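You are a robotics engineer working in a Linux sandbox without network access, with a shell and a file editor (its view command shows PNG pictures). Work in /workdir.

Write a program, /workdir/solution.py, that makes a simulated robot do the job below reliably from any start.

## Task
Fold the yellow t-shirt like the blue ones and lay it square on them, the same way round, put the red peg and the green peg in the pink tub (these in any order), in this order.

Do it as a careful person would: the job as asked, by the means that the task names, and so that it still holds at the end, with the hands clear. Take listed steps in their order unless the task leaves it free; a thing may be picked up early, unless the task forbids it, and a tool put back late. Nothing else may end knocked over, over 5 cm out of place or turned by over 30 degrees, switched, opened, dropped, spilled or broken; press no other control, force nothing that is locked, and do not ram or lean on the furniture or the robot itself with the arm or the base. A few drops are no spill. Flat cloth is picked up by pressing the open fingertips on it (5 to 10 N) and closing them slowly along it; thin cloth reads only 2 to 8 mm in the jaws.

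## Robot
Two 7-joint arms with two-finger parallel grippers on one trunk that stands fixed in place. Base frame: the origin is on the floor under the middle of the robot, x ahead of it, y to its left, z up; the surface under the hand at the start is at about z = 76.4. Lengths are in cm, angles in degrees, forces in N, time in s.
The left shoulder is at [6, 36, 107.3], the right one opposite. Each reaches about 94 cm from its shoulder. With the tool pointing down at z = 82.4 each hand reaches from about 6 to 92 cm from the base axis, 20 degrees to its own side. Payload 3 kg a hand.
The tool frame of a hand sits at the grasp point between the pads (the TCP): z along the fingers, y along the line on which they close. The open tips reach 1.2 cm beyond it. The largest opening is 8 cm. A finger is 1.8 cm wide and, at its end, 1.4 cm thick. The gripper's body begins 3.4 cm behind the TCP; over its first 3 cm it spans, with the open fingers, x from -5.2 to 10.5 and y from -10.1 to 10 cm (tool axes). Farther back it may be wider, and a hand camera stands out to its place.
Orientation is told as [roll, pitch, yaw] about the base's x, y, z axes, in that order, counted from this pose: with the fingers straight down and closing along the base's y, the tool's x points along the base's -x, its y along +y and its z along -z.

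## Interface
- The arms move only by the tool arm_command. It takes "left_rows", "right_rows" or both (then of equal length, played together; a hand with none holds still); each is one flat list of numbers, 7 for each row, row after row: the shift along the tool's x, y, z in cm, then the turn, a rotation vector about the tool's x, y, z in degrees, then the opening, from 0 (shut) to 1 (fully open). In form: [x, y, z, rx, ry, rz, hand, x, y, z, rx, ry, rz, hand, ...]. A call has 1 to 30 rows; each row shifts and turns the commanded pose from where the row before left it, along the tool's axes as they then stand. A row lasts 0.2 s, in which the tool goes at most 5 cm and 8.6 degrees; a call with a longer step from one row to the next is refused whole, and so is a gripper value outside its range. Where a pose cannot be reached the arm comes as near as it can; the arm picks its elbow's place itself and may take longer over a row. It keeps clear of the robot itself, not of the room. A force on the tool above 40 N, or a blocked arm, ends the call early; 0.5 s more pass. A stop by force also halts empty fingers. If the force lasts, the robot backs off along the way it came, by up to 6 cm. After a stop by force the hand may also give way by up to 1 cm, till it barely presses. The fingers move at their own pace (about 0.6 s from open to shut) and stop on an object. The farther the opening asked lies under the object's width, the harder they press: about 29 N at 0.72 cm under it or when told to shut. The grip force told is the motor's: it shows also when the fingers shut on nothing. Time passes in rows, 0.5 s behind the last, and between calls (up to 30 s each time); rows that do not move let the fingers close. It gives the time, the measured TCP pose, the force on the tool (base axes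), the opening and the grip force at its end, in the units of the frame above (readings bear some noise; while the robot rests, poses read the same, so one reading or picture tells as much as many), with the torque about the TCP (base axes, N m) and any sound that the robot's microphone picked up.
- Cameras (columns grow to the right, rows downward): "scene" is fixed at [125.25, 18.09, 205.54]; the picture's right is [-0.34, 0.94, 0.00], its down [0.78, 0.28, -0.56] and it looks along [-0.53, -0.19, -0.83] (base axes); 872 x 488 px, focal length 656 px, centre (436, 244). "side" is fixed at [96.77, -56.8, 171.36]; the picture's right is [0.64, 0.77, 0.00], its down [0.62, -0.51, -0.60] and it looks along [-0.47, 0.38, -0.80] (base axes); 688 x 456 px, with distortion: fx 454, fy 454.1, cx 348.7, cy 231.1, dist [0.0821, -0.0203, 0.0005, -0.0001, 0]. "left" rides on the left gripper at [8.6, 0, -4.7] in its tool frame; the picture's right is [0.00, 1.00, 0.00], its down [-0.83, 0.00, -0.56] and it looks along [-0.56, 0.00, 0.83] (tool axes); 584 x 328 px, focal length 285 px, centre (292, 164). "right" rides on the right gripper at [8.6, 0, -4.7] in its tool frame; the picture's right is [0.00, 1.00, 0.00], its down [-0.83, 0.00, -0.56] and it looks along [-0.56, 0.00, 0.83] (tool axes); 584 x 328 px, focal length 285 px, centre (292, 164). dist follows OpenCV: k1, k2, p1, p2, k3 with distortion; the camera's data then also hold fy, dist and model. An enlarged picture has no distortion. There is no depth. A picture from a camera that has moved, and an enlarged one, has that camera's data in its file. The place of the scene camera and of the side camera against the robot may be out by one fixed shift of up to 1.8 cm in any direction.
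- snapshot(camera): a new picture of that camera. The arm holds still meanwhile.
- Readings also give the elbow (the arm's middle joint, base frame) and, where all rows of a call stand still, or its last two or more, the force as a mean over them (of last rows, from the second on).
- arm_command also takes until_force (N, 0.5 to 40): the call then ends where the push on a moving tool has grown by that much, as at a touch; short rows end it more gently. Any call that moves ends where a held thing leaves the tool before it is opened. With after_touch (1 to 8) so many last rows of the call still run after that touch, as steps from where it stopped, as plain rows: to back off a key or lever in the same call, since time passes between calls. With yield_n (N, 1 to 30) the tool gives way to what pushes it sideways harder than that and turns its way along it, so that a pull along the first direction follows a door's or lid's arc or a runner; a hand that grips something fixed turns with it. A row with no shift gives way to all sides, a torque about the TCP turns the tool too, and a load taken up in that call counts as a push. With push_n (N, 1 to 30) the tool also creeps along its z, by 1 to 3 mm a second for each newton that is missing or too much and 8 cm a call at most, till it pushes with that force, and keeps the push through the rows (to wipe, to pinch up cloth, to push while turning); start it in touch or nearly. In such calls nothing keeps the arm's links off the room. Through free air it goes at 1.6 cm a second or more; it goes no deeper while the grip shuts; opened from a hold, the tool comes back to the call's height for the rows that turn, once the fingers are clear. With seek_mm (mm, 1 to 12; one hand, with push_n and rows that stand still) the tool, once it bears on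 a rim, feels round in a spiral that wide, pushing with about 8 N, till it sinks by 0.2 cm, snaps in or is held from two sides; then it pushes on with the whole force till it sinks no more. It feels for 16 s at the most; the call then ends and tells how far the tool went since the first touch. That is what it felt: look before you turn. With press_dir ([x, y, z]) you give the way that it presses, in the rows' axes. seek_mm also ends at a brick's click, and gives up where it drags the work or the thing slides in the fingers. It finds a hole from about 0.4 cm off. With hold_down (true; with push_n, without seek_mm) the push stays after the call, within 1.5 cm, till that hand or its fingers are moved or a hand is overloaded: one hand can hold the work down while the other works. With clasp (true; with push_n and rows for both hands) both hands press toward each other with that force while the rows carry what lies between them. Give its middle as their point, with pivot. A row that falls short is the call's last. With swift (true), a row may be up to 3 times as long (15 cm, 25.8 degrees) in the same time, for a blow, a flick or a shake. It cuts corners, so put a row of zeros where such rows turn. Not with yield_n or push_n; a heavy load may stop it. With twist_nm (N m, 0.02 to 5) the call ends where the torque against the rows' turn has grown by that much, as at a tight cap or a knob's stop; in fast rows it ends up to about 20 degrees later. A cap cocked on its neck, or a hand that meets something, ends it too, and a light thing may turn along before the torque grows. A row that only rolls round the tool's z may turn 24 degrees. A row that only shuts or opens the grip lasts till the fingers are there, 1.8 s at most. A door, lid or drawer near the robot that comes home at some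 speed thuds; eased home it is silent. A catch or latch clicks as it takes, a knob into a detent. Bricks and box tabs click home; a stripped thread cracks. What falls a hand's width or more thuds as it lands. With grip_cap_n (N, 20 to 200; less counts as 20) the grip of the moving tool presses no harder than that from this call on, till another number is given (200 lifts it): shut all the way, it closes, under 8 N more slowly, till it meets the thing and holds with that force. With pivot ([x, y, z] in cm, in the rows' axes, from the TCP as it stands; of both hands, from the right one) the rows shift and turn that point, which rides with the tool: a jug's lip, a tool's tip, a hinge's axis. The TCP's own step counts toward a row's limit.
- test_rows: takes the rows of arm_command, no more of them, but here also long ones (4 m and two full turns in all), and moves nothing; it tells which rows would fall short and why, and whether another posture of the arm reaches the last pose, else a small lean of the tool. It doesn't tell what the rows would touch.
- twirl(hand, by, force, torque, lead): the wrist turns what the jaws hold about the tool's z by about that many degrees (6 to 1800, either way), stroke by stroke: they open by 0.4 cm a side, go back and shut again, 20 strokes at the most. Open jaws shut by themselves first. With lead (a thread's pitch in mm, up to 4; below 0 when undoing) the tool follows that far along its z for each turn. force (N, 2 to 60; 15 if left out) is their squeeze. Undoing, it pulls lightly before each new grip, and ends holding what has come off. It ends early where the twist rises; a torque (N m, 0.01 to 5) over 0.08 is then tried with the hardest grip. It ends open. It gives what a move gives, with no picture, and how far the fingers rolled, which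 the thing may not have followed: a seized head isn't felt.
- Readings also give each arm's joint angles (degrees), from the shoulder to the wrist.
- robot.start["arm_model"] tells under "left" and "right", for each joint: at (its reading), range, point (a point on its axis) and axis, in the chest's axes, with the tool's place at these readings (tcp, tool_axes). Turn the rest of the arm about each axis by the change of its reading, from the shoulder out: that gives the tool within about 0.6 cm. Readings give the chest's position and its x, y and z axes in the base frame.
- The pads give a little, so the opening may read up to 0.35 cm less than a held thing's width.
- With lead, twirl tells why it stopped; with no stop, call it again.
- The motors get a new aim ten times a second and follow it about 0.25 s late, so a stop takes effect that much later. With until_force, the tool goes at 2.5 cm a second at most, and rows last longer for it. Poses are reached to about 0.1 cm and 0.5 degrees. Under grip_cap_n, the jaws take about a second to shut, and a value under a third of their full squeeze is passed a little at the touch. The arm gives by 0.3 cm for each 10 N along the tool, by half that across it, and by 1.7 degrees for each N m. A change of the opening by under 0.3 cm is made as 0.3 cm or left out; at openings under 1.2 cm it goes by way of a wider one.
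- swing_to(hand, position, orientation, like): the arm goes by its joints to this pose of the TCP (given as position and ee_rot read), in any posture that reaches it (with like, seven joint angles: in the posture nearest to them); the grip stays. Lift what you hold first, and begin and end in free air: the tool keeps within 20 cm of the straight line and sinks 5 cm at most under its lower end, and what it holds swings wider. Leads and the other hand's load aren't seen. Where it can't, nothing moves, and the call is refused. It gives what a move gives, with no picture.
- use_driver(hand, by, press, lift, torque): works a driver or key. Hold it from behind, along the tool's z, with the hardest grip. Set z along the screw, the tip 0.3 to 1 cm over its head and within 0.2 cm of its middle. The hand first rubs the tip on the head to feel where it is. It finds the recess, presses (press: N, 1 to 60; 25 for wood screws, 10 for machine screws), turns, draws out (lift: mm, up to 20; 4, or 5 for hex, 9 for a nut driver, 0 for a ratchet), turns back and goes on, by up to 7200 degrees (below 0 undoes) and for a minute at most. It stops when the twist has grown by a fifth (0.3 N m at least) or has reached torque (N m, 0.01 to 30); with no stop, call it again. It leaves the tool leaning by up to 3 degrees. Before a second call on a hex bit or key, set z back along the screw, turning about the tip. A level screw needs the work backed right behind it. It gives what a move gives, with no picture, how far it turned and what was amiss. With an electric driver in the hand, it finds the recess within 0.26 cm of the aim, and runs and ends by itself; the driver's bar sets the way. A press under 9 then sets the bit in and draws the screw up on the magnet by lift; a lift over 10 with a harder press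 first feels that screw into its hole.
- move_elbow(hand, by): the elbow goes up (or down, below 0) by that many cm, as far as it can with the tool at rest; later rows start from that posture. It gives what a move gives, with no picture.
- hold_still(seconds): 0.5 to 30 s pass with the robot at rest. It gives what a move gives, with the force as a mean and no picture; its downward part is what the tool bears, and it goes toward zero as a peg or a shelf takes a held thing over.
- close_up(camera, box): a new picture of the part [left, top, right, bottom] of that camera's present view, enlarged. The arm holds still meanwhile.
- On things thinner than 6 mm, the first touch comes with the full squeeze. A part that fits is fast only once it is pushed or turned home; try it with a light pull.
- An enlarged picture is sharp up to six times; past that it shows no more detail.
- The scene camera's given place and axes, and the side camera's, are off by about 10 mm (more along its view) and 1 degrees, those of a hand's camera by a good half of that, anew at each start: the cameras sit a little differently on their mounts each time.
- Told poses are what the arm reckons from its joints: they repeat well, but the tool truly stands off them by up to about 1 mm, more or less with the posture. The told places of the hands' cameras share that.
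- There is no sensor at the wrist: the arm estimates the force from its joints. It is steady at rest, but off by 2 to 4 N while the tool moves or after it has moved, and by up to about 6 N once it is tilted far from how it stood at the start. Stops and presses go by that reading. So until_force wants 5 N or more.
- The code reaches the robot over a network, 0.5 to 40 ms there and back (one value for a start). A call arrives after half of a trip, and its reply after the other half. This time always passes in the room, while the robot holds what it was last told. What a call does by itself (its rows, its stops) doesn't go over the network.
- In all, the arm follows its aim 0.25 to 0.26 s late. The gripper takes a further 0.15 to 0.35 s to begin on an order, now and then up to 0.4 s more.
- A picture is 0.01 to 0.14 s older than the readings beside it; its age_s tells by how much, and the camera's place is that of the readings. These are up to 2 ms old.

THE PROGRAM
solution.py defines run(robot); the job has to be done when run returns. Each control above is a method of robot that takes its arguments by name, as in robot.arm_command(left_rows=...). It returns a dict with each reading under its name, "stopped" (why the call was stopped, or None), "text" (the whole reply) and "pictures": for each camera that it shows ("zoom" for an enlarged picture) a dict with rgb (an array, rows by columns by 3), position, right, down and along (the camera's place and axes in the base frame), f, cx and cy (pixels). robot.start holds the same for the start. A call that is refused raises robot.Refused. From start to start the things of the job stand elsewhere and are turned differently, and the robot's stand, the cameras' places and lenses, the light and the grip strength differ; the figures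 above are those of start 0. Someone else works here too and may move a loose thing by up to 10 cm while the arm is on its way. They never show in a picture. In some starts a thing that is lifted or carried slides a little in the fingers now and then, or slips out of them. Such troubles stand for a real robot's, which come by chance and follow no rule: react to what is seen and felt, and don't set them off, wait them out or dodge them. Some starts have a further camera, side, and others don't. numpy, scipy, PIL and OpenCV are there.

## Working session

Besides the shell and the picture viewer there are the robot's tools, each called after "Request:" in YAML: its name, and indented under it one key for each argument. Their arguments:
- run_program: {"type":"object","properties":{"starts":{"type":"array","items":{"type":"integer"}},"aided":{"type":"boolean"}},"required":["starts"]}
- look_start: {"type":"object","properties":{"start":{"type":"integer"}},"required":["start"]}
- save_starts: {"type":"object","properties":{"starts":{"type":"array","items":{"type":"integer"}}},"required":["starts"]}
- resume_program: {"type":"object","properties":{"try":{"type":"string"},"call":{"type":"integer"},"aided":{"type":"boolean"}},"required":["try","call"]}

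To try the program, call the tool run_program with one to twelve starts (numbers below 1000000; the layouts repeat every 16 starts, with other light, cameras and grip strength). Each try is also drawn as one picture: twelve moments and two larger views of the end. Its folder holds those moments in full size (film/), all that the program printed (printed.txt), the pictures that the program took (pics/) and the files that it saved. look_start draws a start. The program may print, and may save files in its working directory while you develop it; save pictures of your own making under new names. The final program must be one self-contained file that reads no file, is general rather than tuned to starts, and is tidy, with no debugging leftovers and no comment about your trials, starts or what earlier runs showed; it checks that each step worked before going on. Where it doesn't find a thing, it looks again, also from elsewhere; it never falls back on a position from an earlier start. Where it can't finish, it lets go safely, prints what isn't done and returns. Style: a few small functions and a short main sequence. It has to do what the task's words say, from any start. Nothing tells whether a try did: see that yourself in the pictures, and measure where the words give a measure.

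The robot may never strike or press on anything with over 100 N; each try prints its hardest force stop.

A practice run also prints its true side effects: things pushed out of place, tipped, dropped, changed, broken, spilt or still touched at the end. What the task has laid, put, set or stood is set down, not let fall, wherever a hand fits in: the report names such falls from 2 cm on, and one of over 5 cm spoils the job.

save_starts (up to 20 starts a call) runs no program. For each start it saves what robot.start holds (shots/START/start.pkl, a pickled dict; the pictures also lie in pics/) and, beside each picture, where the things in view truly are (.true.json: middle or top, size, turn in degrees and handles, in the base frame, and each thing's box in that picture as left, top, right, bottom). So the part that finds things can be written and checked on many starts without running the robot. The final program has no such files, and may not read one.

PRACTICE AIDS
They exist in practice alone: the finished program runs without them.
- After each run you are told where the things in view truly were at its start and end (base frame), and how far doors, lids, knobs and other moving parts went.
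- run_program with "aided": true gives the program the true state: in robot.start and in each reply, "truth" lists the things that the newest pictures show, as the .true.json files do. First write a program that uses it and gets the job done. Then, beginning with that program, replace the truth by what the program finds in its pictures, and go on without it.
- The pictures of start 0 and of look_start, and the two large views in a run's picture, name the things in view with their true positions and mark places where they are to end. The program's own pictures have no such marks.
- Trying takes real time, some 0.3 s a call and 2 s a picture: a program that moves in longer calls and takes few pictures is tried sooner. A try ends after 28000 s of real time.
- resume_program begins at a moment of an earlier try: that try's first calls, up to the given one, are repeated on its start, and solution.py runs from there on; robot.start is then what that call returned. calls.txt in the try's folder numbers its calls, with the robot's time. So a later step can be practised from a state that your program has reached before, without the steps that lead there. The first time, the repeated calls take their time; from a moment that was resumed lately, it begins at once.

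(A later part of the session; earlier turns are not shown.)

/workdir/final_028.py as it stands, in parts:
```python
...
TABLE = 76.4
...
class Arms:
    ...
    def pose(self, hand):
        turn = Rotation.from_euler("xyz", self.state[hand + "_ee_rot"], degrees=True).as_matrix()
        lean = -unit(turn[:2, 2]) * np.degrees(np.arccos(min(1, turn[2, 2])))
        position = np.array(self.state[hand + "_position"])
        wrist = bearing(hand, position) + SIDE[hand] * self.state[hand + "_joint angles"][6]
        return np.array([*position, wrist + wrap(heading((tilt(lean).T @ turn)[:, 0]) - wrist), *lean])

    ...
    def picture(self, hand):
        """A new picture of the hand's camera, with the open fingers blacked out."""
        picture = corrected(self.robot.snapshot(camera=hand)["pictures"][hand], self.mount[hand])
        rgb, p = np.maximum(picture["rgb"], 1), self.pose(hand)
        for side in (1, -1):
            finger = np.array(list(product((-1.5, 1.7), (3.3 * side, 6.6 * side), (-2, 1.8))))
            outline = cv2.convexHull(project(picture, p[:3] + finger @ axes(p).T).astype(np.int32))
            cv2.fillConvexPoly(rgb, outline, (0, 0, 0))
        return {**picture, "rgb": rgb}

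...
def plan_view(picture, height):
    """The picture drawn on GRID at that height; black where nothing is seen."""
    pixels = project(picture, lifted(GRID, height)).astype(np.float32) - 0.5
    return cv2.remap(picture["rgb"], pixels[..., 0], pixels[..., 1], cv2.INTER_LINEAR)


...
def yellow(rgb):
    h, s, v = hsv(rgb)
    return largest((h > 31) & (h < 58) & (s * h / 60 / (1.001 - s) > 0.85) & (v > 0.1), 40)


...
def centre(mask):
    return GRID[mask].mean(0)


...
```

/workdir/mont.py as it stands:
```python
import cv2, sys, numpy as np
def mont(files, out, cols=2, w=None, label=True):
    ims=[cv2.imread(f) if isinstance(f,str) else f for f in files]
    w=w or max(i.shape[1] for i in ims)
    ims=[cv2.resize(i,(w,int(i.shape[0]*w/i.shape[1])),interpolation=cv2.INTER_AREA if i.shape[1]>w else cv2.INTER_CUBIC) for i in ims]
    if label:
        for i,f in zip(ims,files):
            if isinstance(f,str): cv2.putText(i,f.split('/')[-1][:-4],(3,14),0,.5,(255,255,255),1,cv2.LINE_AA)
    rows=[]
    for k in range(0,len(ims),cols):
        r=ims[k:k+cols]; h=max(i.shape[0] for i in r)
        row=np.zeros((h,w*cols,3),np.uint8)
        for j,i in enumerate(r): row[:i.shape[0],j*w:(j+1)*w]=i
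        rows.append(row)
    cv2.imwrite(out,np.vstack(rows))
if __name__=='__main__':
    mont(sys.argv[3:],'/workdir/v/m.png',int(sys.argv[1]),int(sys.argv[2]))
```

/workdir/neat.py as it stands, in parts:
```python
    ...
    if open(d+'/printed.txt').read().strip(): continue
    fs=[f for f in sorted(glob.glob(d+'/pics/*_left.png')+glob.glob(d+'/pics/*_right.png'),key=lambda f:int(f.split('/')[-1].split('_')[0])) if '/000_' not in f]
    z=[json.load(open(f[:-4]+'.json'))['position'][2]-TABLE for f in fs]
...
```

Request:
run_program:
  starts: [81,83,84,89,92,80,85,87,88,91,93,94]

```text
start 81: the program ran to its end; ended at 582 s after 228 calls; force stops 0; side effects: none; picture: runs/028_start81/film.png
truly, at the start (base frame, cm): yellow t-shirt middle [41.2, -52.5, 78.6], its own corners (two of the hem, then the upper outer ends) [[36.4, -55.3, 76.7], [41.5, -51.9, 76.6], [45.1, -58.3, 76.5], [35.6, -41.5, 76.6]], the middle of its top edge [45.4, -48.5, 76.6], 22% lying open; red peg middle [67.5, 37.1, 78.0], turned -156.0 degrees; pink tub top [64.0, 47.0, 77.6], turned -79.0 degrees; green peg middle [64.9, 27.5, 77.8], turned -86.0 degrees; right tool box catch middle [68.8, -37.7, 89.6], turned to 0.0 degrees (shut 0.0, open 100.0); folded blue t-shirt middle [44.6, 37.5, 80.3], turned -77.0 degrees; washing board middle [52.0, 38.5, 76.8], turned -79.0 degrees; folded blue t-shirt middle [44.8, 37.3, 78.2], turned -80.0 degrees; peg tub middle [64.0, 47.0, 79.2], turned -79.0 degrees
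truly, at the end (base frame, cm): yellow t-shirt middle [43.1, 36.8, 83.0], its own corners (two of the hem, then the upper outer ends) [[49.8, 42.2, 82.2], [50.0, 38.1, 82.9], [47.0, 39.3, 82.8], [48.6, 31.7, 83.3]], the middle of its top edge [54.1, 38.2, 81.5], 25% lying open; red peg middle [64.0, 47.1, 78.4], turned 108.0 degrees; pink tub top [64.0, 47.0, 77.6], turned -79.0 degrees; green peg middle [64.1, 46.8, 80.0], turned -164.0 degrees; folded blue t-shirt middle [44.6, 37.5, 80.3], turned -77.0 degrees; folded blue t-shirt middle [44.8, 37.3, 78.2], turned -80.0 degrees; washing board middle [52.0, 38.5, 76.8], turned -79.0 degrees; right tool box catch middle [68.8, -37.7, 89.6], turned to 0.0 degrees (shut 0.0, open 100.0); peg tub middle [64.0, 47.0, 79.2], turned -79.0 degrees
truly, parts that move: right tool box catch turns from 0 (shut) to 100 (open) degrees: 0 at the start, 0 to 0 on the way, 0 at the end; tool box lid turns from 0 (shut) to 105 (open) degrees: -0 at the start, -0 to -0 on the way, -0 at the end; left tool box catch turns from 0 (shut) to 100 (open) degrees: 0 at the start, 0 to 0 on the way, 0 at the end; spray bottle trigger turns from 0 (shut) to 20 (open) degrees: -0 at the start, -0 to -0 on the way, -0 at the end

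start 83: the program ran to its end; ended at 347 s after 148 calls; force stops 0; side effects: none; picture: runs/028_start83/film.png
truly, at the start (base frame, cm): yellow t-shirt middle [46.5, -57.2, 78.6], its own corners (two of the hem, then the upper outer ends) [[41.5, -59.7, 76.7], [46.9, -56.6, 76.6], [49.9, -63.3, 76.5], [41.8, -45.9, 76.6]], the middle of its top edge [51.0, -53.6, 76.6], 22% lying open; red peg middle [70.5, 26.5, 78.0], turned 0.0 degrees; pink tub top [70.5, 36.0, 77.6], turned -90.0 degrees; green peg middle [70.5, 21.5, 78.0], turned 0.0 degrees; right tool box catch middle [73.8, -42.7, 89.6], turned to 0.0 degrees (shut 0.0, open 100.0); folded blue t-shirt middle [49.6, 30.5, 80.3], turned -89.0 degrees; washing board middle [57.0, 30.0, 76.8], turned -90.0 degrees; peg tub middle [70.5, 36.0, 79.2], turned -90.0 degrees; folded blue t-shirt middle [49.5, 29.7, 78.2], turned -91.0 degrees; tool box lid middle [85.0, -53.7, 93.0], turned to -0.0 degrees (shut 0.0, open 105.0); left tool box catch middle [96.2, -42.7, 89.6], turned to 0.0 degrees (shut 0.0, open 100.0); tool box middle [85.0, -54.0, 82.5], turned 180.0 degrees
truly, at the end (base frame, cm): yellow t-shirt middle [48.0, 30.2, 83.1], its own corners (two of the hem, then the upper outer ends) [[57.7, 37.2, 81.5], [53.1, 26.0, 82.9], [51.3, 25.1, 84.0], [53.2, 26.2, 84.7]], the middle of its top edge [59.3, 29.4, 81.5], 27% lying open; red peg middle [70.5, 36.1, 78.4], turned 141.0 degrees; pink tub top [70.5, 36.0, 77.6], turned -90.0 degrees; green peg middle [70.3, 35.9, 80.0], turned -130.0 degrees; folded blue t-shirt middle [49.6, 30.5, 80.3], turned -89.0 degrees; folded blue t-shirt middle [49.5, 29.7, 78.2], turned -91.0 degrees; right tool box catch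 middle [73.8, -42.7, 89.6], turned to 0.0 degrees (shut 0.0, open 100.0)
truly, parts that move: right tool box catch turns from 0 (shut) to 100 (open) degrees: 0 at the start, 0 to 0 on the way, 0 at the end; tool box lid turns from 0 (shut) to 105 (open) degrees: -0 at the start, -0 to -0 on the way, -0 at the end; left tool box catch turns from 0 (shut) to 100 (open) degrees: 0 at the start, 0 to 0 on the way, 0 at the end; spray bottle trigger turns from 0 (shut) to 20 (open) degrees: -0 at the start, -0 to -0 on the way, -0 at the end

start 84: the program ran to its end; ended at 2435 s after 851 calls; force stops 0; side effects: none; picture: runs/028_start84/film.png
truly, at the start (base frame, cm): yellow t-shirt middle [48.5, -46.5, 78.6], its own corners (two of the hem, then the upper outer ends) [[43.1, -47.9, 76.7], [49.0, -45.9, 76.6], [50.7, -53.1, 76.5], [46.1, -34.4, 76.6]], the middle of its top edge [53.6, -43.8, 76.6], 22% lying open; red peg middle [70.5, 36.5, 78.0], turned 0.0 degrees; pink tub top [70.5, 46.0, 77.6], turned -90.0 degrees; green peg middle [67.7, 31.0, 78.0], turned 91.0 degrees; right tool box catch middle [73.8, -32.7, 89.6], turned to 0.0 degrees (shut 0.0, open 100.0); folded blue t-shirt middle [49.6, 40.5, 80.3], turned -89.0 degrees; folded blue t-shirt middle [49.5, 39.7, 78.2], turned -91.0 degrees; washing board middle [57.0, 40.0, 76.8], turned -90.0 degrees; tool box lid middle [85.0, -43.7, 93.0], turned to -0.0 degrees (shut 0.0, open 105.0); left tool box catch middle [96.2, -32.7, 89.6], turned to 0.0 degrees (shut 0.0, open 100.0); peg tub middle [70.5, 46.0, 79.2], turned -90.0 degrees; tool box middle [85.0, -44.0, 82.5], turned 180.0 degrees
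truly, at the end (base frame, cm): yellow t-shirt middle [48.5, 40.4, 82.9], its own corners (two of the hem, then the upper outer ends) [[58.5, 43.0, 82.2], [56.5, 38.4, 83.6], [52.8, 41.7, 82.0], [54.6, 36.4, 83.9]], the middle of its top edge [59.0, 39.7, 81.5], 26% lying open; red peg middle [70.6, 46.2, 78.4], turned 140.0 degrees; pink tub top [70.5, 46.0, 77.6], turned -90.0 degrees; green peg middle [71.1, 46.8, 80.0], turned -129.0 degrees; folded blue t-shirt middle [49.6, 40.5, 80.3], turned -89.0 degrees; folded blue t-shirt middle [49.5, 39.7, 78.2], turned -91.0 degrees; washing board middle [57.0, 40.0, 76.8], turned -90.0 degrees
truly, parts that move: right tool box catch turns from 0 (shut) to 100 (open) degrees: 0 at the start, 0 to 0 on the way, 0 at the end; tool box lid turns from 0 (shut) to 105 (open) degrees: -0 at the start, -0 to -0 on the way, -0 at the end; left tool box catch turns from 0 (shut) to 100 (open) degrees: 0 at the start, 0 to 0 on the way, 0 at the end

start 89: the program ran to its end; ended at 2671 s after 949 calls; force stops 0; side effects: none; picture: runs/028_start89/film.png
truly, at the start (base frame, cm): yellow t-shirt middle [37.5, -42.7, 78.6], its own corners (two of the hem, then the upper outer ends) [[32.0, -43.2, 76.7], [38.1, -42.3, 76.6], [38.5, -49.7, 76.5], [37.3, -30.4, 76.6]], the middle of its top edge [43.0, -41.0, 76.6], 22% lying open; red peg middle [62.2, 35.0, 78.0], turned 179.0 degrees; pink tub top [60.5, 46.0, 77.6], turned -90.0 degrees; green peg middle [55.8, 30.2, 78.0], turned 102.0 degrees; right tool box catch middle [63.8, -32.7, 89.6], turned to 0.0 degrees (shut 0.0, open 100.0); folded blue t-shirt middle [39.6, 40.5, 80.3], turned -89.0 degrees; folded blue t-shirt middle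 [39.5, 39.7, 78.2], turned -91.0 degrees; washing board middle [47.0, 40.0, 76.8], turned -90.0 degrees; tool box lid middle [75.0, -43.7, 93.0], turned to -0.0 degrees (shut 0.0, open 105.0); left tool box catch middle [86.2, -32.7, 89.6], turned to 0.0 degrees (shut 0.0, open 100.0); peg tub middle [60.5, 46.0, 79.2], turned -90.0 degrees; tool box middle [75.0, -44.0, 82.5], turned -180.0 degrees; spray bottle middle [98.0, -25.0, 89.9], turned -70.0 degrees
truly, at the end (base frame, cm): yellow t-shirt middle [38.1, 40.7, 82.9], its own corners (two of the hem, then the upper outer ends) [[47.9, 48.3, 81.5], [45.0, 36.9, 82.2], [42.6, 40.0, 82.3], [43.0, 36.0, 84.9]], the middle of its top edge [48.8, 41.5, 81.5], 26% lying open; red peg middle [60.7, 46.1, 78.4], turned 98.0 degrees; pink tub top [60.5, 46.0, 77.6], turned -90.0 degrees; green peg middle [60.8, 45.9, 80.0], turned -172.0 degrees; folded blue t-shirt middle [39.6, 40.5, 80.3], turned -89.0 degrees; folded blue t-shirt middle [39.5, 39.7, 78.2], turned -91.0 degrees; washing board middle [47.0, 40.0, 76.8], turned -90.0 degrees; right tool box catch middle [63.8, -32.7, 89.6], turned to 0.0 degrees (shut 0.0, open 100.0); peg tub middle [60.5, 46.0, 79.2], turned -90.0 degrees; tool box lid middle [75.0, -43.7, 93.0], turned to -0.0 degrees (shut 0.0, open 105.0)
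truly, parts that move: right tool box catch turns from 0 (shut) to 100 (open) degrees: 0 at the start, 0 to 0 on the way, 0 at the end; tool box lid turns from 0 (shut) to 105 (open) degrees: -0 at the start, -0 to -0 on the way, -0 at the end; left tool box catch turns from 0 (shut) to 100 (open) degrees: 0 at the start, 0 to 0 on the way, 0 at the end

start 92: the program ran to its end; ended at 356 s after 149 calls; force stops 0; side effects: none; picture: runs/028_start92/film.png
truly, at the start (base frame, cm): yellow t-shirt middle [54.5, -49.9, 78.6], its own corners (two of the hem, then the upper outer ends) [[49.3, -51.9, 76.7], [55.0, -49.4, 76.6], [57.3, -56.4, 76.5], [50.9, -38.1, 76.6]], the middle of its top edge [59.3, -46.8, 76.6], 22% lying open; red peg middle [80.5, 26.5, 78.0], turned 0.0 degrees; pink tub top [80.5, 36.0, 77.6], turned -90.0 degrees; green peg middle [79.2, 18.7, 78.0], turned -63.0 degrees; folded blue t-shirt middle [59.6, 30.5, 80.3], turned -89.0 degrees; folded blue t-shirt middle [59.5, 29.7, 78.2], turned -91.0 degrees; washing board middle [67.0, 30.0, 76.8], turned -90.0 degrees; peg tub middle [80.5, 36.0, 79.2], turned -90.0 degrees; right tool box catch middle [83.8, -42.7, 89.6], turned to 0.0 degrees (shut 0.0, open 100.0)
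truly, at the end (base frame, cm): yellow t-shirt middle [58.7, 30.5, 82.7], its own corners (two of the hem, then the upper outer ends) [[68.7, 35.3, 81.7], [67.0, 26.3, 83.2], [64.2, 30.5, 81.8], [63.9, 26.2, 83.5]], the middle of its top edge [69.9, 31.1, 81.5], 29% lying open; red peg middle [80.7, 35.8, 78.4], turned -17.0 degrees; pink tub top [80.5, 36.0, 77.6], turned -90.0 degrees; green peg middle [80.6, 36.1, 80.0], turned 59.0 degrees; folded blue t-shirt middle [59.6, 30.5, 80.3], turned -89.0 degrees
truly, parts that move: right tool box catch turns from 0 (shut) to 100 (open) degrees: 0 at the start, 0 to 0 on the way, 0 at the end; tool box lid turns from 0 (shut) to 105 (open) degrees: -0 at the start, -0 to -0 on the way, -0 at the end; left tool box catch turns from 0 (shut) to 100 (open) degrees: 0 at the start, 0 to 0 on the way, 0 at the end; spray bottle trigger turns from 0 (shut) to 20 (open) degrees: -0 at the start, -0 to -0 on the way, -0 at the end

start 80: the program ran to its end; ended at 820 s after 309 calls; force stops 0; side effects: none; picture: runs/028_start80/film.png
truly, at the start (base frame, cm): yellow t-shirt middle [55.1, -58.7, 78.6], its own corners (two of the hem, then the upper outer ends) [[49.8, -60.3, 76.7], [55.6, -58.1, 76.6], [57.5, -65.2, 76.5], [52.3, -46.7, 76.6]], the middle of its top edge [60.1, -55.8, 76.6], 22% lying open; red peg middle [75.8, 27.3, 78.0], turned 8.0 degrees; pink tub top [73.7, 36.3, 77.6], turned -69.0 degrees; green peg middle [73.8, 19.5, 78.0], turned -11.0 degrees; right tool box catch middle [78.8, -47.7, 89.6], turned to 0.0 degrees (shut 0.0, open 100.0); folded blue t-shirt middle [54.6, 28.5, 80.3], turned -81.0 degrees; tool box lid middle [90.0, -58.7, 93.0], turned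 to -0.0 degrees (shut 0.0, open 105.0)
truly, at the end (base frame, cm): yellow t-shirt middle [53.0, 28.2, 83.0], its own corners (two of the hem, then the upper outer ends) [[62.1, 32.6, 81.9], [59.9, 26.6, 83.3], [55.8, 27.1, 82.2], [58.0, 23.3, 83.9]], the middle of its top edge [63.5, 28.9, 81.5], 25% lying open; red peg middle [73.8, 36.3, 78.4], turned -17.0 degrees; pink tub top [73.8, 36.3, 77.6], turned -69.0 degrees; green peg middle [73.7, 36.1, 80.0], turned -131.0 degrees; folded blue t-shirt middle [54.6, 28.5, 80.3], turned -81.0 degrees; folded blue t-shirt middle [54.8, 28.3, 78.2], turned -84.0 degrees
truly, parts that move: right tool box catch turns from 0 (shut) to 100 (open) degrees: 0 at the start, 0 to 0 on the way, 0 at the end; tool box lid turns from 0 (shut) to 105 (open) degrees: -0 at the start, -0 to -0 on the way, -0 at the end; left tool box catch turns from 0 (shut) to 100 (open) degrees: 0 at the start, 0 to 0 on the way, 0 at the end; spray bottle trigger turns from 0 (shut) to 20 (open) degrees: -0 at the start, -0 to -0 on the way, -0 at the end

start 85: the program ran to its end; ended at 391 s after 169 calls; force stops 0; side effects: none; picture: runs/028_start85/film.png
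truly, at the start (base frame, cm): yellow t-shirt middle [39.8, -40.8, 78.6], its own corners (two of the hem, then the upper outer ends) [[34.3, -41.7, 76.7], [40.3, -40.4, 76.6], [41.2, -47.7, 76.5], [38.7, -28.6, 76.6]], the middle of its top edge [45.2, -38.7, 76.6], 22% lying open; red peg middle [62.9, 33.4, 78.0], turned 90.0 degrees; pink tub top [60.5, 46.0, 77.6], turned -90.0 degrees; green peg middle [56.7, 27.1, 77.8], turned 51.0 degrees; right tool box catch middle [63.8, -32.7, 89.6], turned to 0.0 degrees (shut 0.0, open 100.0); folded blue t-shirt middle [39.6, 40.5, 80.3], turned -89.0 degrees; washing board middle [47.0, 40.0, 76.8], turned -90.0 degrees; peg tub middle [60.5, 46.0, 79.2], turned -90.0 degrees; folded blue t-shirt middle [39.5, 39.7, 78.2], turned -91.0 degrees; tool box lid middle [75.0, -43.7, 93.0], turned to -0.0 degrees (shut 0.0, open 105.0); left tool box catch middle [86.2, -32.7, 89.6], turned to 0.0 degrees (shut 0.0, open 100.0); spray bottle trigger middle [96.7, -21.6, 98.9], turned to -0.0 degrees (shut 0.0, open 20.0); tool box middle [75.0, -44.0, 82.5], turned 180.0 degrees; spray bottle middle [98.0, -25.0, 89.9], turned -70.0 degrees
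truly, at the end (base frame, cm): yellow t-shirt middle [38.2, 40.2, 83.0], its own corners (two of the hem, then the upper outer ends) [[48.2, 45.2, 82.0], [46.2, 39.1, 83.1], [43.6, 42.4, 83.2], [42.8, 36.8, 85.2]], the middle of its top edge [49.1, 39.8, 81.5], 26% lying open; red peg middle [60.5, 46.1, 78.4], turned 101.0 degrees; pink tub top [60.5, 46.0, 77.6], turned -90.0 degrees; green peg middle [60.3, 46.0, 80.0], turned -167.0 degrees; folded blue t-shirt middle [39.6, 40.5, 80.3], turned -89.0 degrees; folded blue t-shirt middle [39.5, 39.7, 78.2], turned -91.0 degrees; washing board middle [47.0, 40.0, 76.8], turned -90.0 degrees; right tool box catch middle [63.8, -32.7, 89.6], turned to 0.0 degrees (shut 0.0, open 100.0); peg tub middle [60.5, 46.0, 79.2], turned -90.0 degrees; tool box lid middle [75.0, -43.7, 93.0], turned to -0.0 degrees (shut 0.0, open 105.0)
truly, parts that move: right tool box catch turns from 0 (shut) to 100 (open) degrees: 0 at the start, 0 to 0 on the way, 0 at the end; tool box lid turns from 0 (shut) to 105 (open) degrees: -0 at the start, -0 to -0 on the way, -0 at the end; left tool box catch turns from 0 (shut) to 100 (open) degrees: 0 at the start, 0 to 0 on the way, 0 at the end; spray bottle trigger turns from 0 (shut) to 20 (open) degrees: -0 at the start, -0 to -0 on the way, -0 at the end

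start 87: the program ran to its end; ended at 590 s after 226 calls; force stops 0; side effects: none; picture: runs/028_start87/film.png
truly, at the start (base frame, cm): yellow t-shirt middle [40.6, -86.6, 78.6], its own corners (two of the hem, then the upper outer ends) [[35.1, -87.7, 76.7], [41.2, -86.2, 76.6], [42.3, -93.4, 76.5], [39.2, -74.4, 76.6]], the middle of its top edge [45.9, -84.3, 76.6], 22% lying open; red peg middle [60.5, -3.5, 78.0], turned 0.0 degrees; pink tub top [60.5, 6.0, 77.6], turned -90.0 degrees; green peg middle [62.7, -11.1, 78.0], turned 56.0 degrees; peg tub middle [60.5, 6.0, 79.2], turned -90.0 degrees; folded blue t-shirt middle [39.6, 0.5, 80.3], turned -89.0 degrees; washing board middle [47.0, 0.0, 76.8], turned -90.0 degrees; folded blue t-shirt middle [39.5, -0.3, 78.2], turned -91.0 degrees
truly, at the end (base frame, cm): yellow t-shirt middle [38.2, 0.7, 82.9], its own corners (two of the hem, then the upper outer ends) [[47.9, 3.5, 82.0], [45.3, -5.2, 82.6], [43.7, -4.0, 82.8], [42.3, -3.3, 84.4]], the middle of its top edge [49.4, 1.6, 81.5], 27% lying open; red peg middle [60.5, 6.0, 78.4], turned 138.0 degrees; pink tub top [60.5, 6.0, 77.6], turned -90.0 degrees; green peg middle [60.1, 5.7, 80.0], turned -142.0 degrees; right tool box catch middle [63.8, -72.7, 89.6], turned to 0.0 degrees (shut 0.0, open 100.0)
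truly, parts that move: right tool box catch turns from 0 (shut) to 100 (open) degrees: 0 at the start, 0 to 0 on the way, 0 at the end; tool box lid turns from 0 (shut) to 105 (open) degrees: -0 at the start, -0 to -0 on the way, -0 at the end; left tool box catch turns from 0 (shut) to 100 (open) degrees: 0 at the start, 0 to 0 on the way, 0 at the end

start 88: the program ran to its end; ended at 753 s after 293 calls; force stops 0; side effects: none; picture: runs/028_start88/film.png
truly, at the start (base frame, cm): yellow t-shirt middle [48.7, -39.2, 78.6], its own corners (two of the hem, then the upper outer ends) [[43.3, -40.5, 76.7], [49.3, -38.8, 76.6], [50.6, -46.0, 76.5], [46.9, -27.1, 76.6]], the middle of its top edge [54.0, -36.8, 76.6], 22% lying open; red peg middle [72.7, 34.6, 78.0], turned 154.0 degrees; pink tub top [70.3, 44.2, 77.6], turned -89.0 degrees; green peg middle [70.0, 27.1, 78.0], turned 154.0 degrees; right tool box catch middle [73.8, -32.7, 89.6], turned to 0.0 degrees (shut 0.0, open 100.0); folded blue t-shirt middle [49.5, 38.3, 80.3], turned -88.0 degrees; folded blue t-shirt middle [49.5, 37.6, 78.2], turned -90.0 degrees; washing board middle [56.9, 38.0, 76.8], turned -89.0 degrees; tool box lid middle [85.0, -43.7, 93.0], turned to -0.0 degrees (shut 0.0, open 105.0); peg tub middle [70.3, 44.2, 79.2], turned -89.0 degrees; left tool box catch middle [96.2, -32.7, 89.6], turned to 0.0 degrees (shut 0.0, open 100.0); tool box middle [85.0, -44.0, 82.5], turned 180.0 degrees
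truly, at the end (base frame, cm): yellow t-shirt middle [48.1, 38.3, 82.9], its own corners (two of the hem, then the upper outer ends) [[56.8, 41.6, 81.6], [55.5, 36.0, 82.7], [50.3, 39.1, 83.1], [55.3, 36.3, 83.4]], the middle of its top edge [59.5, 38.6, 81.5], 29% lying open; red peg middle [70.5, 44.2, 78.4], turned 102.0 degrees; pink tub top [70.3, 44.2, 77.6], turned -89.0 degrees; green peg middle [70.4, 44.4, 80.0], turned 11.0 degrees; folded blue t-shirt middle [49.5, 38.3, 80.3], turned -88.0 degrees; folded blue t-shirt middle [49.5, 37.6, 78.2], turned -90.0 degrees; washing board middle [56.9, 38.0, 76.8], turned -89.0 degrees
truly, parts that move: right tool box catch turns from 0 (shut) to 100 (open) degrees: 0 at the start, 0 to 0 on the way, 0 at the end; tool box lid turns from 0 (shut) to 105 (open) degrees: -0 at the start, -0 to -0 on the way, -0 at the end; left tool box catch turns from 0 (shut) to 100 (open) degrees: 0 at the start, 0 to 0 on the way, 0 at the end; spray bottle trigger turns from 0 (shut) to 20 (open) degrees: -0 at the start, -0 to -0 on the way, -0 at the end

start 91: the program ran to its end; ended at 523 s after 213 calls; force stops 0; side effects: none; picture: runs/028_start91/film.png
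truly, at the start (base frame, cm): yellow t-shirt middle [51.4, -46.3, 78.6], its own corners (two of the hem, then the upper outer ends) [[47.2, -50.0, 76.7], [51.6, -45.7, 76.6], [56.3, -51.3, 76.5], [43.8, -36.6, 76.6]], the middle of its top edge [54.7, -41.6, 76.6], 22% lying open; red peg middle [75.1, 32.8, 78.0], turned -4.0 degrees; pink tub top [75.8, 42.3, 77.6], turned -94.0 degrees; green peg middle [74.7, 23.4, 77.8], turned -79.0 degrees; right tool box catch middle [78.8, -37.7, 89.6], turned to 0.0 degrees (shut 0.0, open 100.0); folded blue t-shirt middle [54.5, 38.3, 80.3], turned -93.0 degrees; folded blue t-shirt middle [54.4, 37.1, 78.2], turned -95.0 degrees; washing board middle [61.9, 37.2, 76.8], turned -94.0 degrees; tool box lid middle [90.0, -48.7, 93.0], turned to -0.0 degrees (shut 0.0, open 105.0); peg tub middle [75.8, 42.3, 79.2], turned -94.0 degrees; tool box middle [90.0, -49.0, 82.5], turned -180.0 degrees; left tool box catch middle [101.2, -37.7, 89.6], turned to 0.0 degrees (shut 0.0, open 100.0)
truly, at the end (base frame, cm): yellow t-shirt middle [53.0, 38.4, 83.0], its own corners (two of the hem, then the upper outer ends) [[63.8, 44.7, 81.6], [62.8, 36.9, 83.2], [56.9, 40.0, 82.1], [56.3, 33.6, 83.8]], the middle of its top edge [63.9, 37.2, 82.7], 26% lying open; red peg middle [75.9, 42.4, 78.4], turned 108.0 degrees; pink tub top [75.8, 42.3, 77.6], turned -94.0 degrees; green peg middle [75.7, 42.2, 80.0], turned -161.0 degrees; folded blue t-shirt middle [54.6, 38.3, 80.3], turned -93.0 degrees; folded blue t-shirt middle [54.4, 37.1, 78.2], turned -95.0 degrees
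truly, parts that move: right tool box catch turns from 0 (shut) to 100 (open) degrees: 0 at the start, 0 to 0 on the way, 0 at the end; tool box lid turns from 0 (shut) to 105 (open) degrees: -0 at the start, -0 to -0 on the way, -0 at the end; left tool box catch turns from 0 (shut) to 100 (open) degrees: 0 at the start, 0 to 0 on the way, 0 at the end; spray bottle trigger turns from 0 (shut) to 20 (open) degrees: -0 at the start, -0 to -0 on the way, -0 at the end

start 93: the program ran to its end; ended at 2077 s after 744 calls; force stops 0; side effects: none; picture: runs/028_start93/film.png
truly, at the start (base frame, cm): yellow t-shirt middle [35.6, -77.7, 78.6], its own corners (two of the hem, then the upper outer ends) [[30.4, -79.7, 76.7], [36.1, -77.2, 76.6], [38.4, -84.1, 76.5], [32.0, -66.0, 76.6]], the middle of its top edge [40.4, -74.6, 76.6], 22% lying open; red peg middle [60.3, 5.6, 78.0], turned -2.0 degrees; pink tub top [61.9, 14.9, 77.6], turned -174.0 degrees; green peg middle [56.7, -2.1, 78.0], turned -3.0 degrees; right tool box catch middle [63.8, -62.7, 89.6], turned to 0.0 degrees (shut 0.0, open 100.0); peg tub middle [61.9, 14.9, 79.2], turned -174.0 degrees; washing board middle [46.9, 9.6, 76.8], turned -92.0 degrees; folded blue t-shirt middle [39.5, 10.4, 80.3], turned -91.0 degrees; folded blue t-shirt middle [39.4, 9.4, 78.2], turned -93.0 degrees; tool box lid middle [75.0, -73.7, 93.0], turned to -0.0 degrees (shut 0.0, open 105.0)
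truly, at the end (base frame, cm): yellow t-shirt middle [38.0, 10.5, 83.0], its own corners (two of the hem, then the upper outer ends) [[44.9, 14.3, 82.5], [46.8, 8.5, 81.9], [41.4, 8.2, 82.9], [43.8, 5.0, 84.4]], the middle of its top edge [48.9, 9.1, 81.6], 24% lying open; red peg middle [62.0, 14.9, 78.4], turned 108.0 degrees; pink tub top [61.9, 14.9, 77.6], turned -174.0 degrees; green peg middle [62.0, 14.7, 80.0], turned -162.0 degrees; right tool box catch middle [63.8, -62.7, 89.6], turned to 0.0 degrees (shut 0.0, open 100.0)
truly, parts that move: right tool box catch turns from 0 (shut) to 100 (open) degrees: 0 at the start, 0 to 0 on the way, 0 at the end; tool box lid turns from 0 (shut) to 105 (open) degrees: -0 at the start, -0 to -0 on the way, -0 at the end; left tool box catch turns from 0 (shut) to 100 (open) degrees: 0 at the start, 0 to 0 on the way, 0 at the end

start 94: the program ran to its end; ended at 1401 s after 492 calls; force stops 0; side effects: none; picture: runs/028_start94/film.png
truly, at the start (base frame, cm): yellow t-shirt middle [41.5, -80.1, 78.6], its own corners (two of the hem, then the upper outer ends) [[36.7, -82.8, 76.7], [41.9, -79.5, 76.6], [45.2, -86.1, 76.5], [36.4, -68.9, 76.5]], the middle of its top edge [45.9, -76.3, 76.6], 22% lying open; red peg middle [60.5, -3.5, 78.0], turned 0.0 degrees; pink tub top [60.5, 6.0, 77.6], turned -90.0 degrees; green peg middle [61.4, -10.9, 78.0], turned -168.0 degrees; folded blue t-shirt middle [39.6, 0.5, 80.3], turned -89.0 degrees; washing board middle [47.0, 0.0, 76.8], turned -90.0 degrees; folded blue t-shirt middle [39.5, -0.3, 78.2], turned -91.0 degrees; peg tub middle [60.5, 6.0, 79.2], turned -90.0 degrees
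truly, at the end (base frame, cm): yellow t-shirt middle [38.9, 0.2, 82.7], its own corners (two of the hem, then the upper outer ends) [[48.5, 6.1, 81.6], [47.8, -4.7, 83.0], [44.7, 1.3, 81.9], [44.6, -2.9, 83.0]], the middle of its top edge [49.8, 1.2, 81.7], 28% lying open; red peg middle [60.1, 5.8, 78.4], turned 140.0 degrees; pink tub top [60.5, 6.0, 77.6], turned -90.0 degrees; green peg middle [60.5, 5.9, 80.0], turned 49.0 degrees; right tool box catch middle [63.8, -72.7, 89.6], turned to 0.0 degrees (shut 0.0, open 100.0)
truly, parts that move: right tool box catch turns from 0 (shut) to 100 (open) degrees: 0 at the start, 0 to 0 on the way, 0 at the end; tool box lid turns from 0 (shut) to 105 (open) degrees: -0 at the start, -0 to -0 on the way, -0 at the end; left tool box catch turns from 0 (shut) to 100 (open) degrees: 0 at the start, 0 to 0 on the way, 0 at the end
```

```bash
cd /workdir; cat runs/028*/printed.txt; python3 neat.py 028
```

```text
start80 pile [17.85460377 21.18275004] shirt [18.26145131 22.5100066 ] over: lo [0.1 0.1] hi [0.3 1.2] angle 2
start81 pile [17.89676277 21.15071972] shirt [18.22215841 22.39806972] over: lo [0.3 0.3] hi [0.  0.9] angle 0
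start83 pile [17.64896065 20.96531721] shirt [19.26999033 23.15370727] over: lo [0.9 0.7] hi [0.7 1.5] angle -2
start84 pile [17.75 21.  ] shirt [18.5 22.5] over: lo [0.5 0.8] hi [0.2 0.8] angle -3
start85 pile [17.75009773 20.92942695] shirt [19.0551499  22.02622607] over: lo [0.7 0.2] hi [0.6 0.9] angle 1
start87 pile [17.75 21.25] shirt [19.5  23.25] over: lo [0.2 0.8] hi [1.5 1.2] angle 0
start88 pile [17.54151057 20.77387879] shirt [19.53874621 22.39006292] over: lo [0.6 0.7] hi [1.4 0.9] angle 2
start89 pile [17.88035028 21.39496264] shirt [20.6331432 23.1362642] over: lo [1.3 0.8] hi [1.4 1. ] angle 3
start91 pile [17.56115484 20.8369858 ] shirt [18.83096141 22.76195828] over: lo [0.3 1. ] hi [0.9 0.9] angle 7Traceback (most recent call last):
  File "/workdir/neat.py", line 18, in <module>
    pile=next(p for p in map(load,at45[::-1]) if blue(plan_view(p,5)).sum()/16>330)
StopIteration
```

View /workdir/v/m.png

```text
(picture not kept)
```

```bash
cd /workdir; sed -i 's|sum()/16>330|sum()/16>290|' neat.py; python3 neat.py 028 | tail -3
```

```text
start92 pile [17.25 20.25] shirt [20.25 22.5 ] over: lo [1.5 1.5] hi [1.5 0.8] angle 3
start93 pile [17.75 21.25] shirt [17.75 23.  ] over: lo [-1.   0.8] hi [1. 1.] angle 6
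start94 pile [17.75 21.  ] shirt [21.25 23.25] over: lo [1.8 1.5] hi [1.8 0.8] angle 5
```

View /workdir/v/m.png

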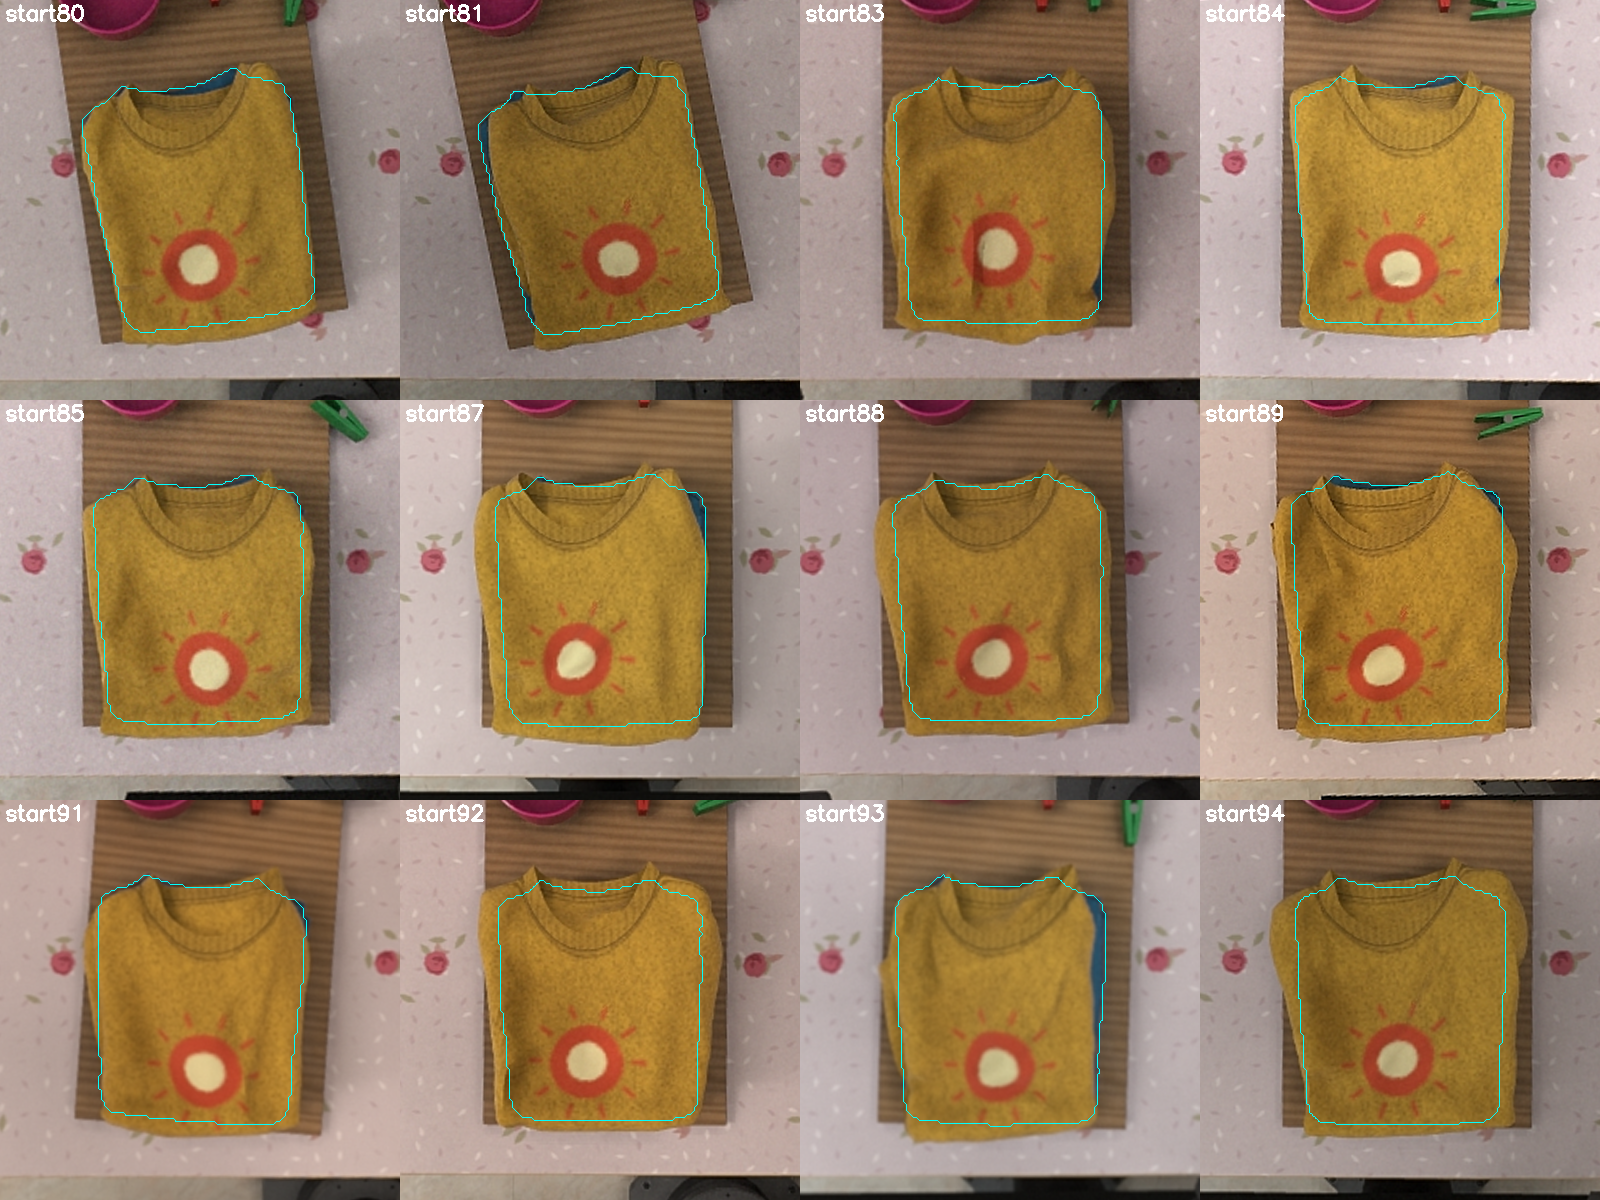

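```bash
cd /workdir; cat > hist.py <<'E'
import sys, glob, json, cv2, numpy as np
sys.path.insert(0,'/workdir')
from final_028 import *
from mont import mont
def load(f):
    j=json.load(open(f[:-4]+'.json')); p={k:(np.array(v) if isinstance(v,list) else v) for k,v in j.items()}
    p['rgb']=np.maximum(cv2.imread(f)[:,:,::-1].copy(),1); return p
def pics(d):
    fs=[f for f in sorted(glob.glob(d+'/pics/*_left.png')+glob.glob(d+'/pics/*_right.png'),key=lambda f:int(f.split('/')[-1].split('_')[0])) if '/000_' not in f]
    ts=[(int(l.split()[0]),float(l.split()[1])) for l in open(d+'/calls.txt') if 'snapshot' in l]
    return list(zip(fs,ts))
if __name__=='__main__':
    d='runs/'+sys.argv[1]; ims=[]
    for f,(n,t) in pics(d)[11:]:
        p=load(f); h=p['position'][2]-TABLE
        if h<40: continue
        rgb=plan_view(p,0.3 if h>48 else 6); y=yellow(rgb)
        if not y.any() or (h<48 and norm(centre(y)-p['position'][:2])>10): continue
        c=np.argwhere(y).mean(0).astype(int); k=130 if h>48 else 70
        im=np.pad(rgb,((200,200),(200,200),(0,0)))[c[0]+200-k:c[0]+200+k,c[1]+200-k:c[1]+200+k][::-1,::-1,::-1]
        im=cv2.resize(im,(160,160),interpolation=cv2.INTER_AREA); cv2.putText(im,f'{n} {t:.0f}s',(2,12),0,.45,(255,0,0),1,cv2.LINE_AA); ims.append(im)
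    mont(ims,sys.argv[2],12,160)
E
for k in 84 89 93 94; do python3 hist.py 028_start$k v/h$k.png & done; wait
```

```text
(no output)
```

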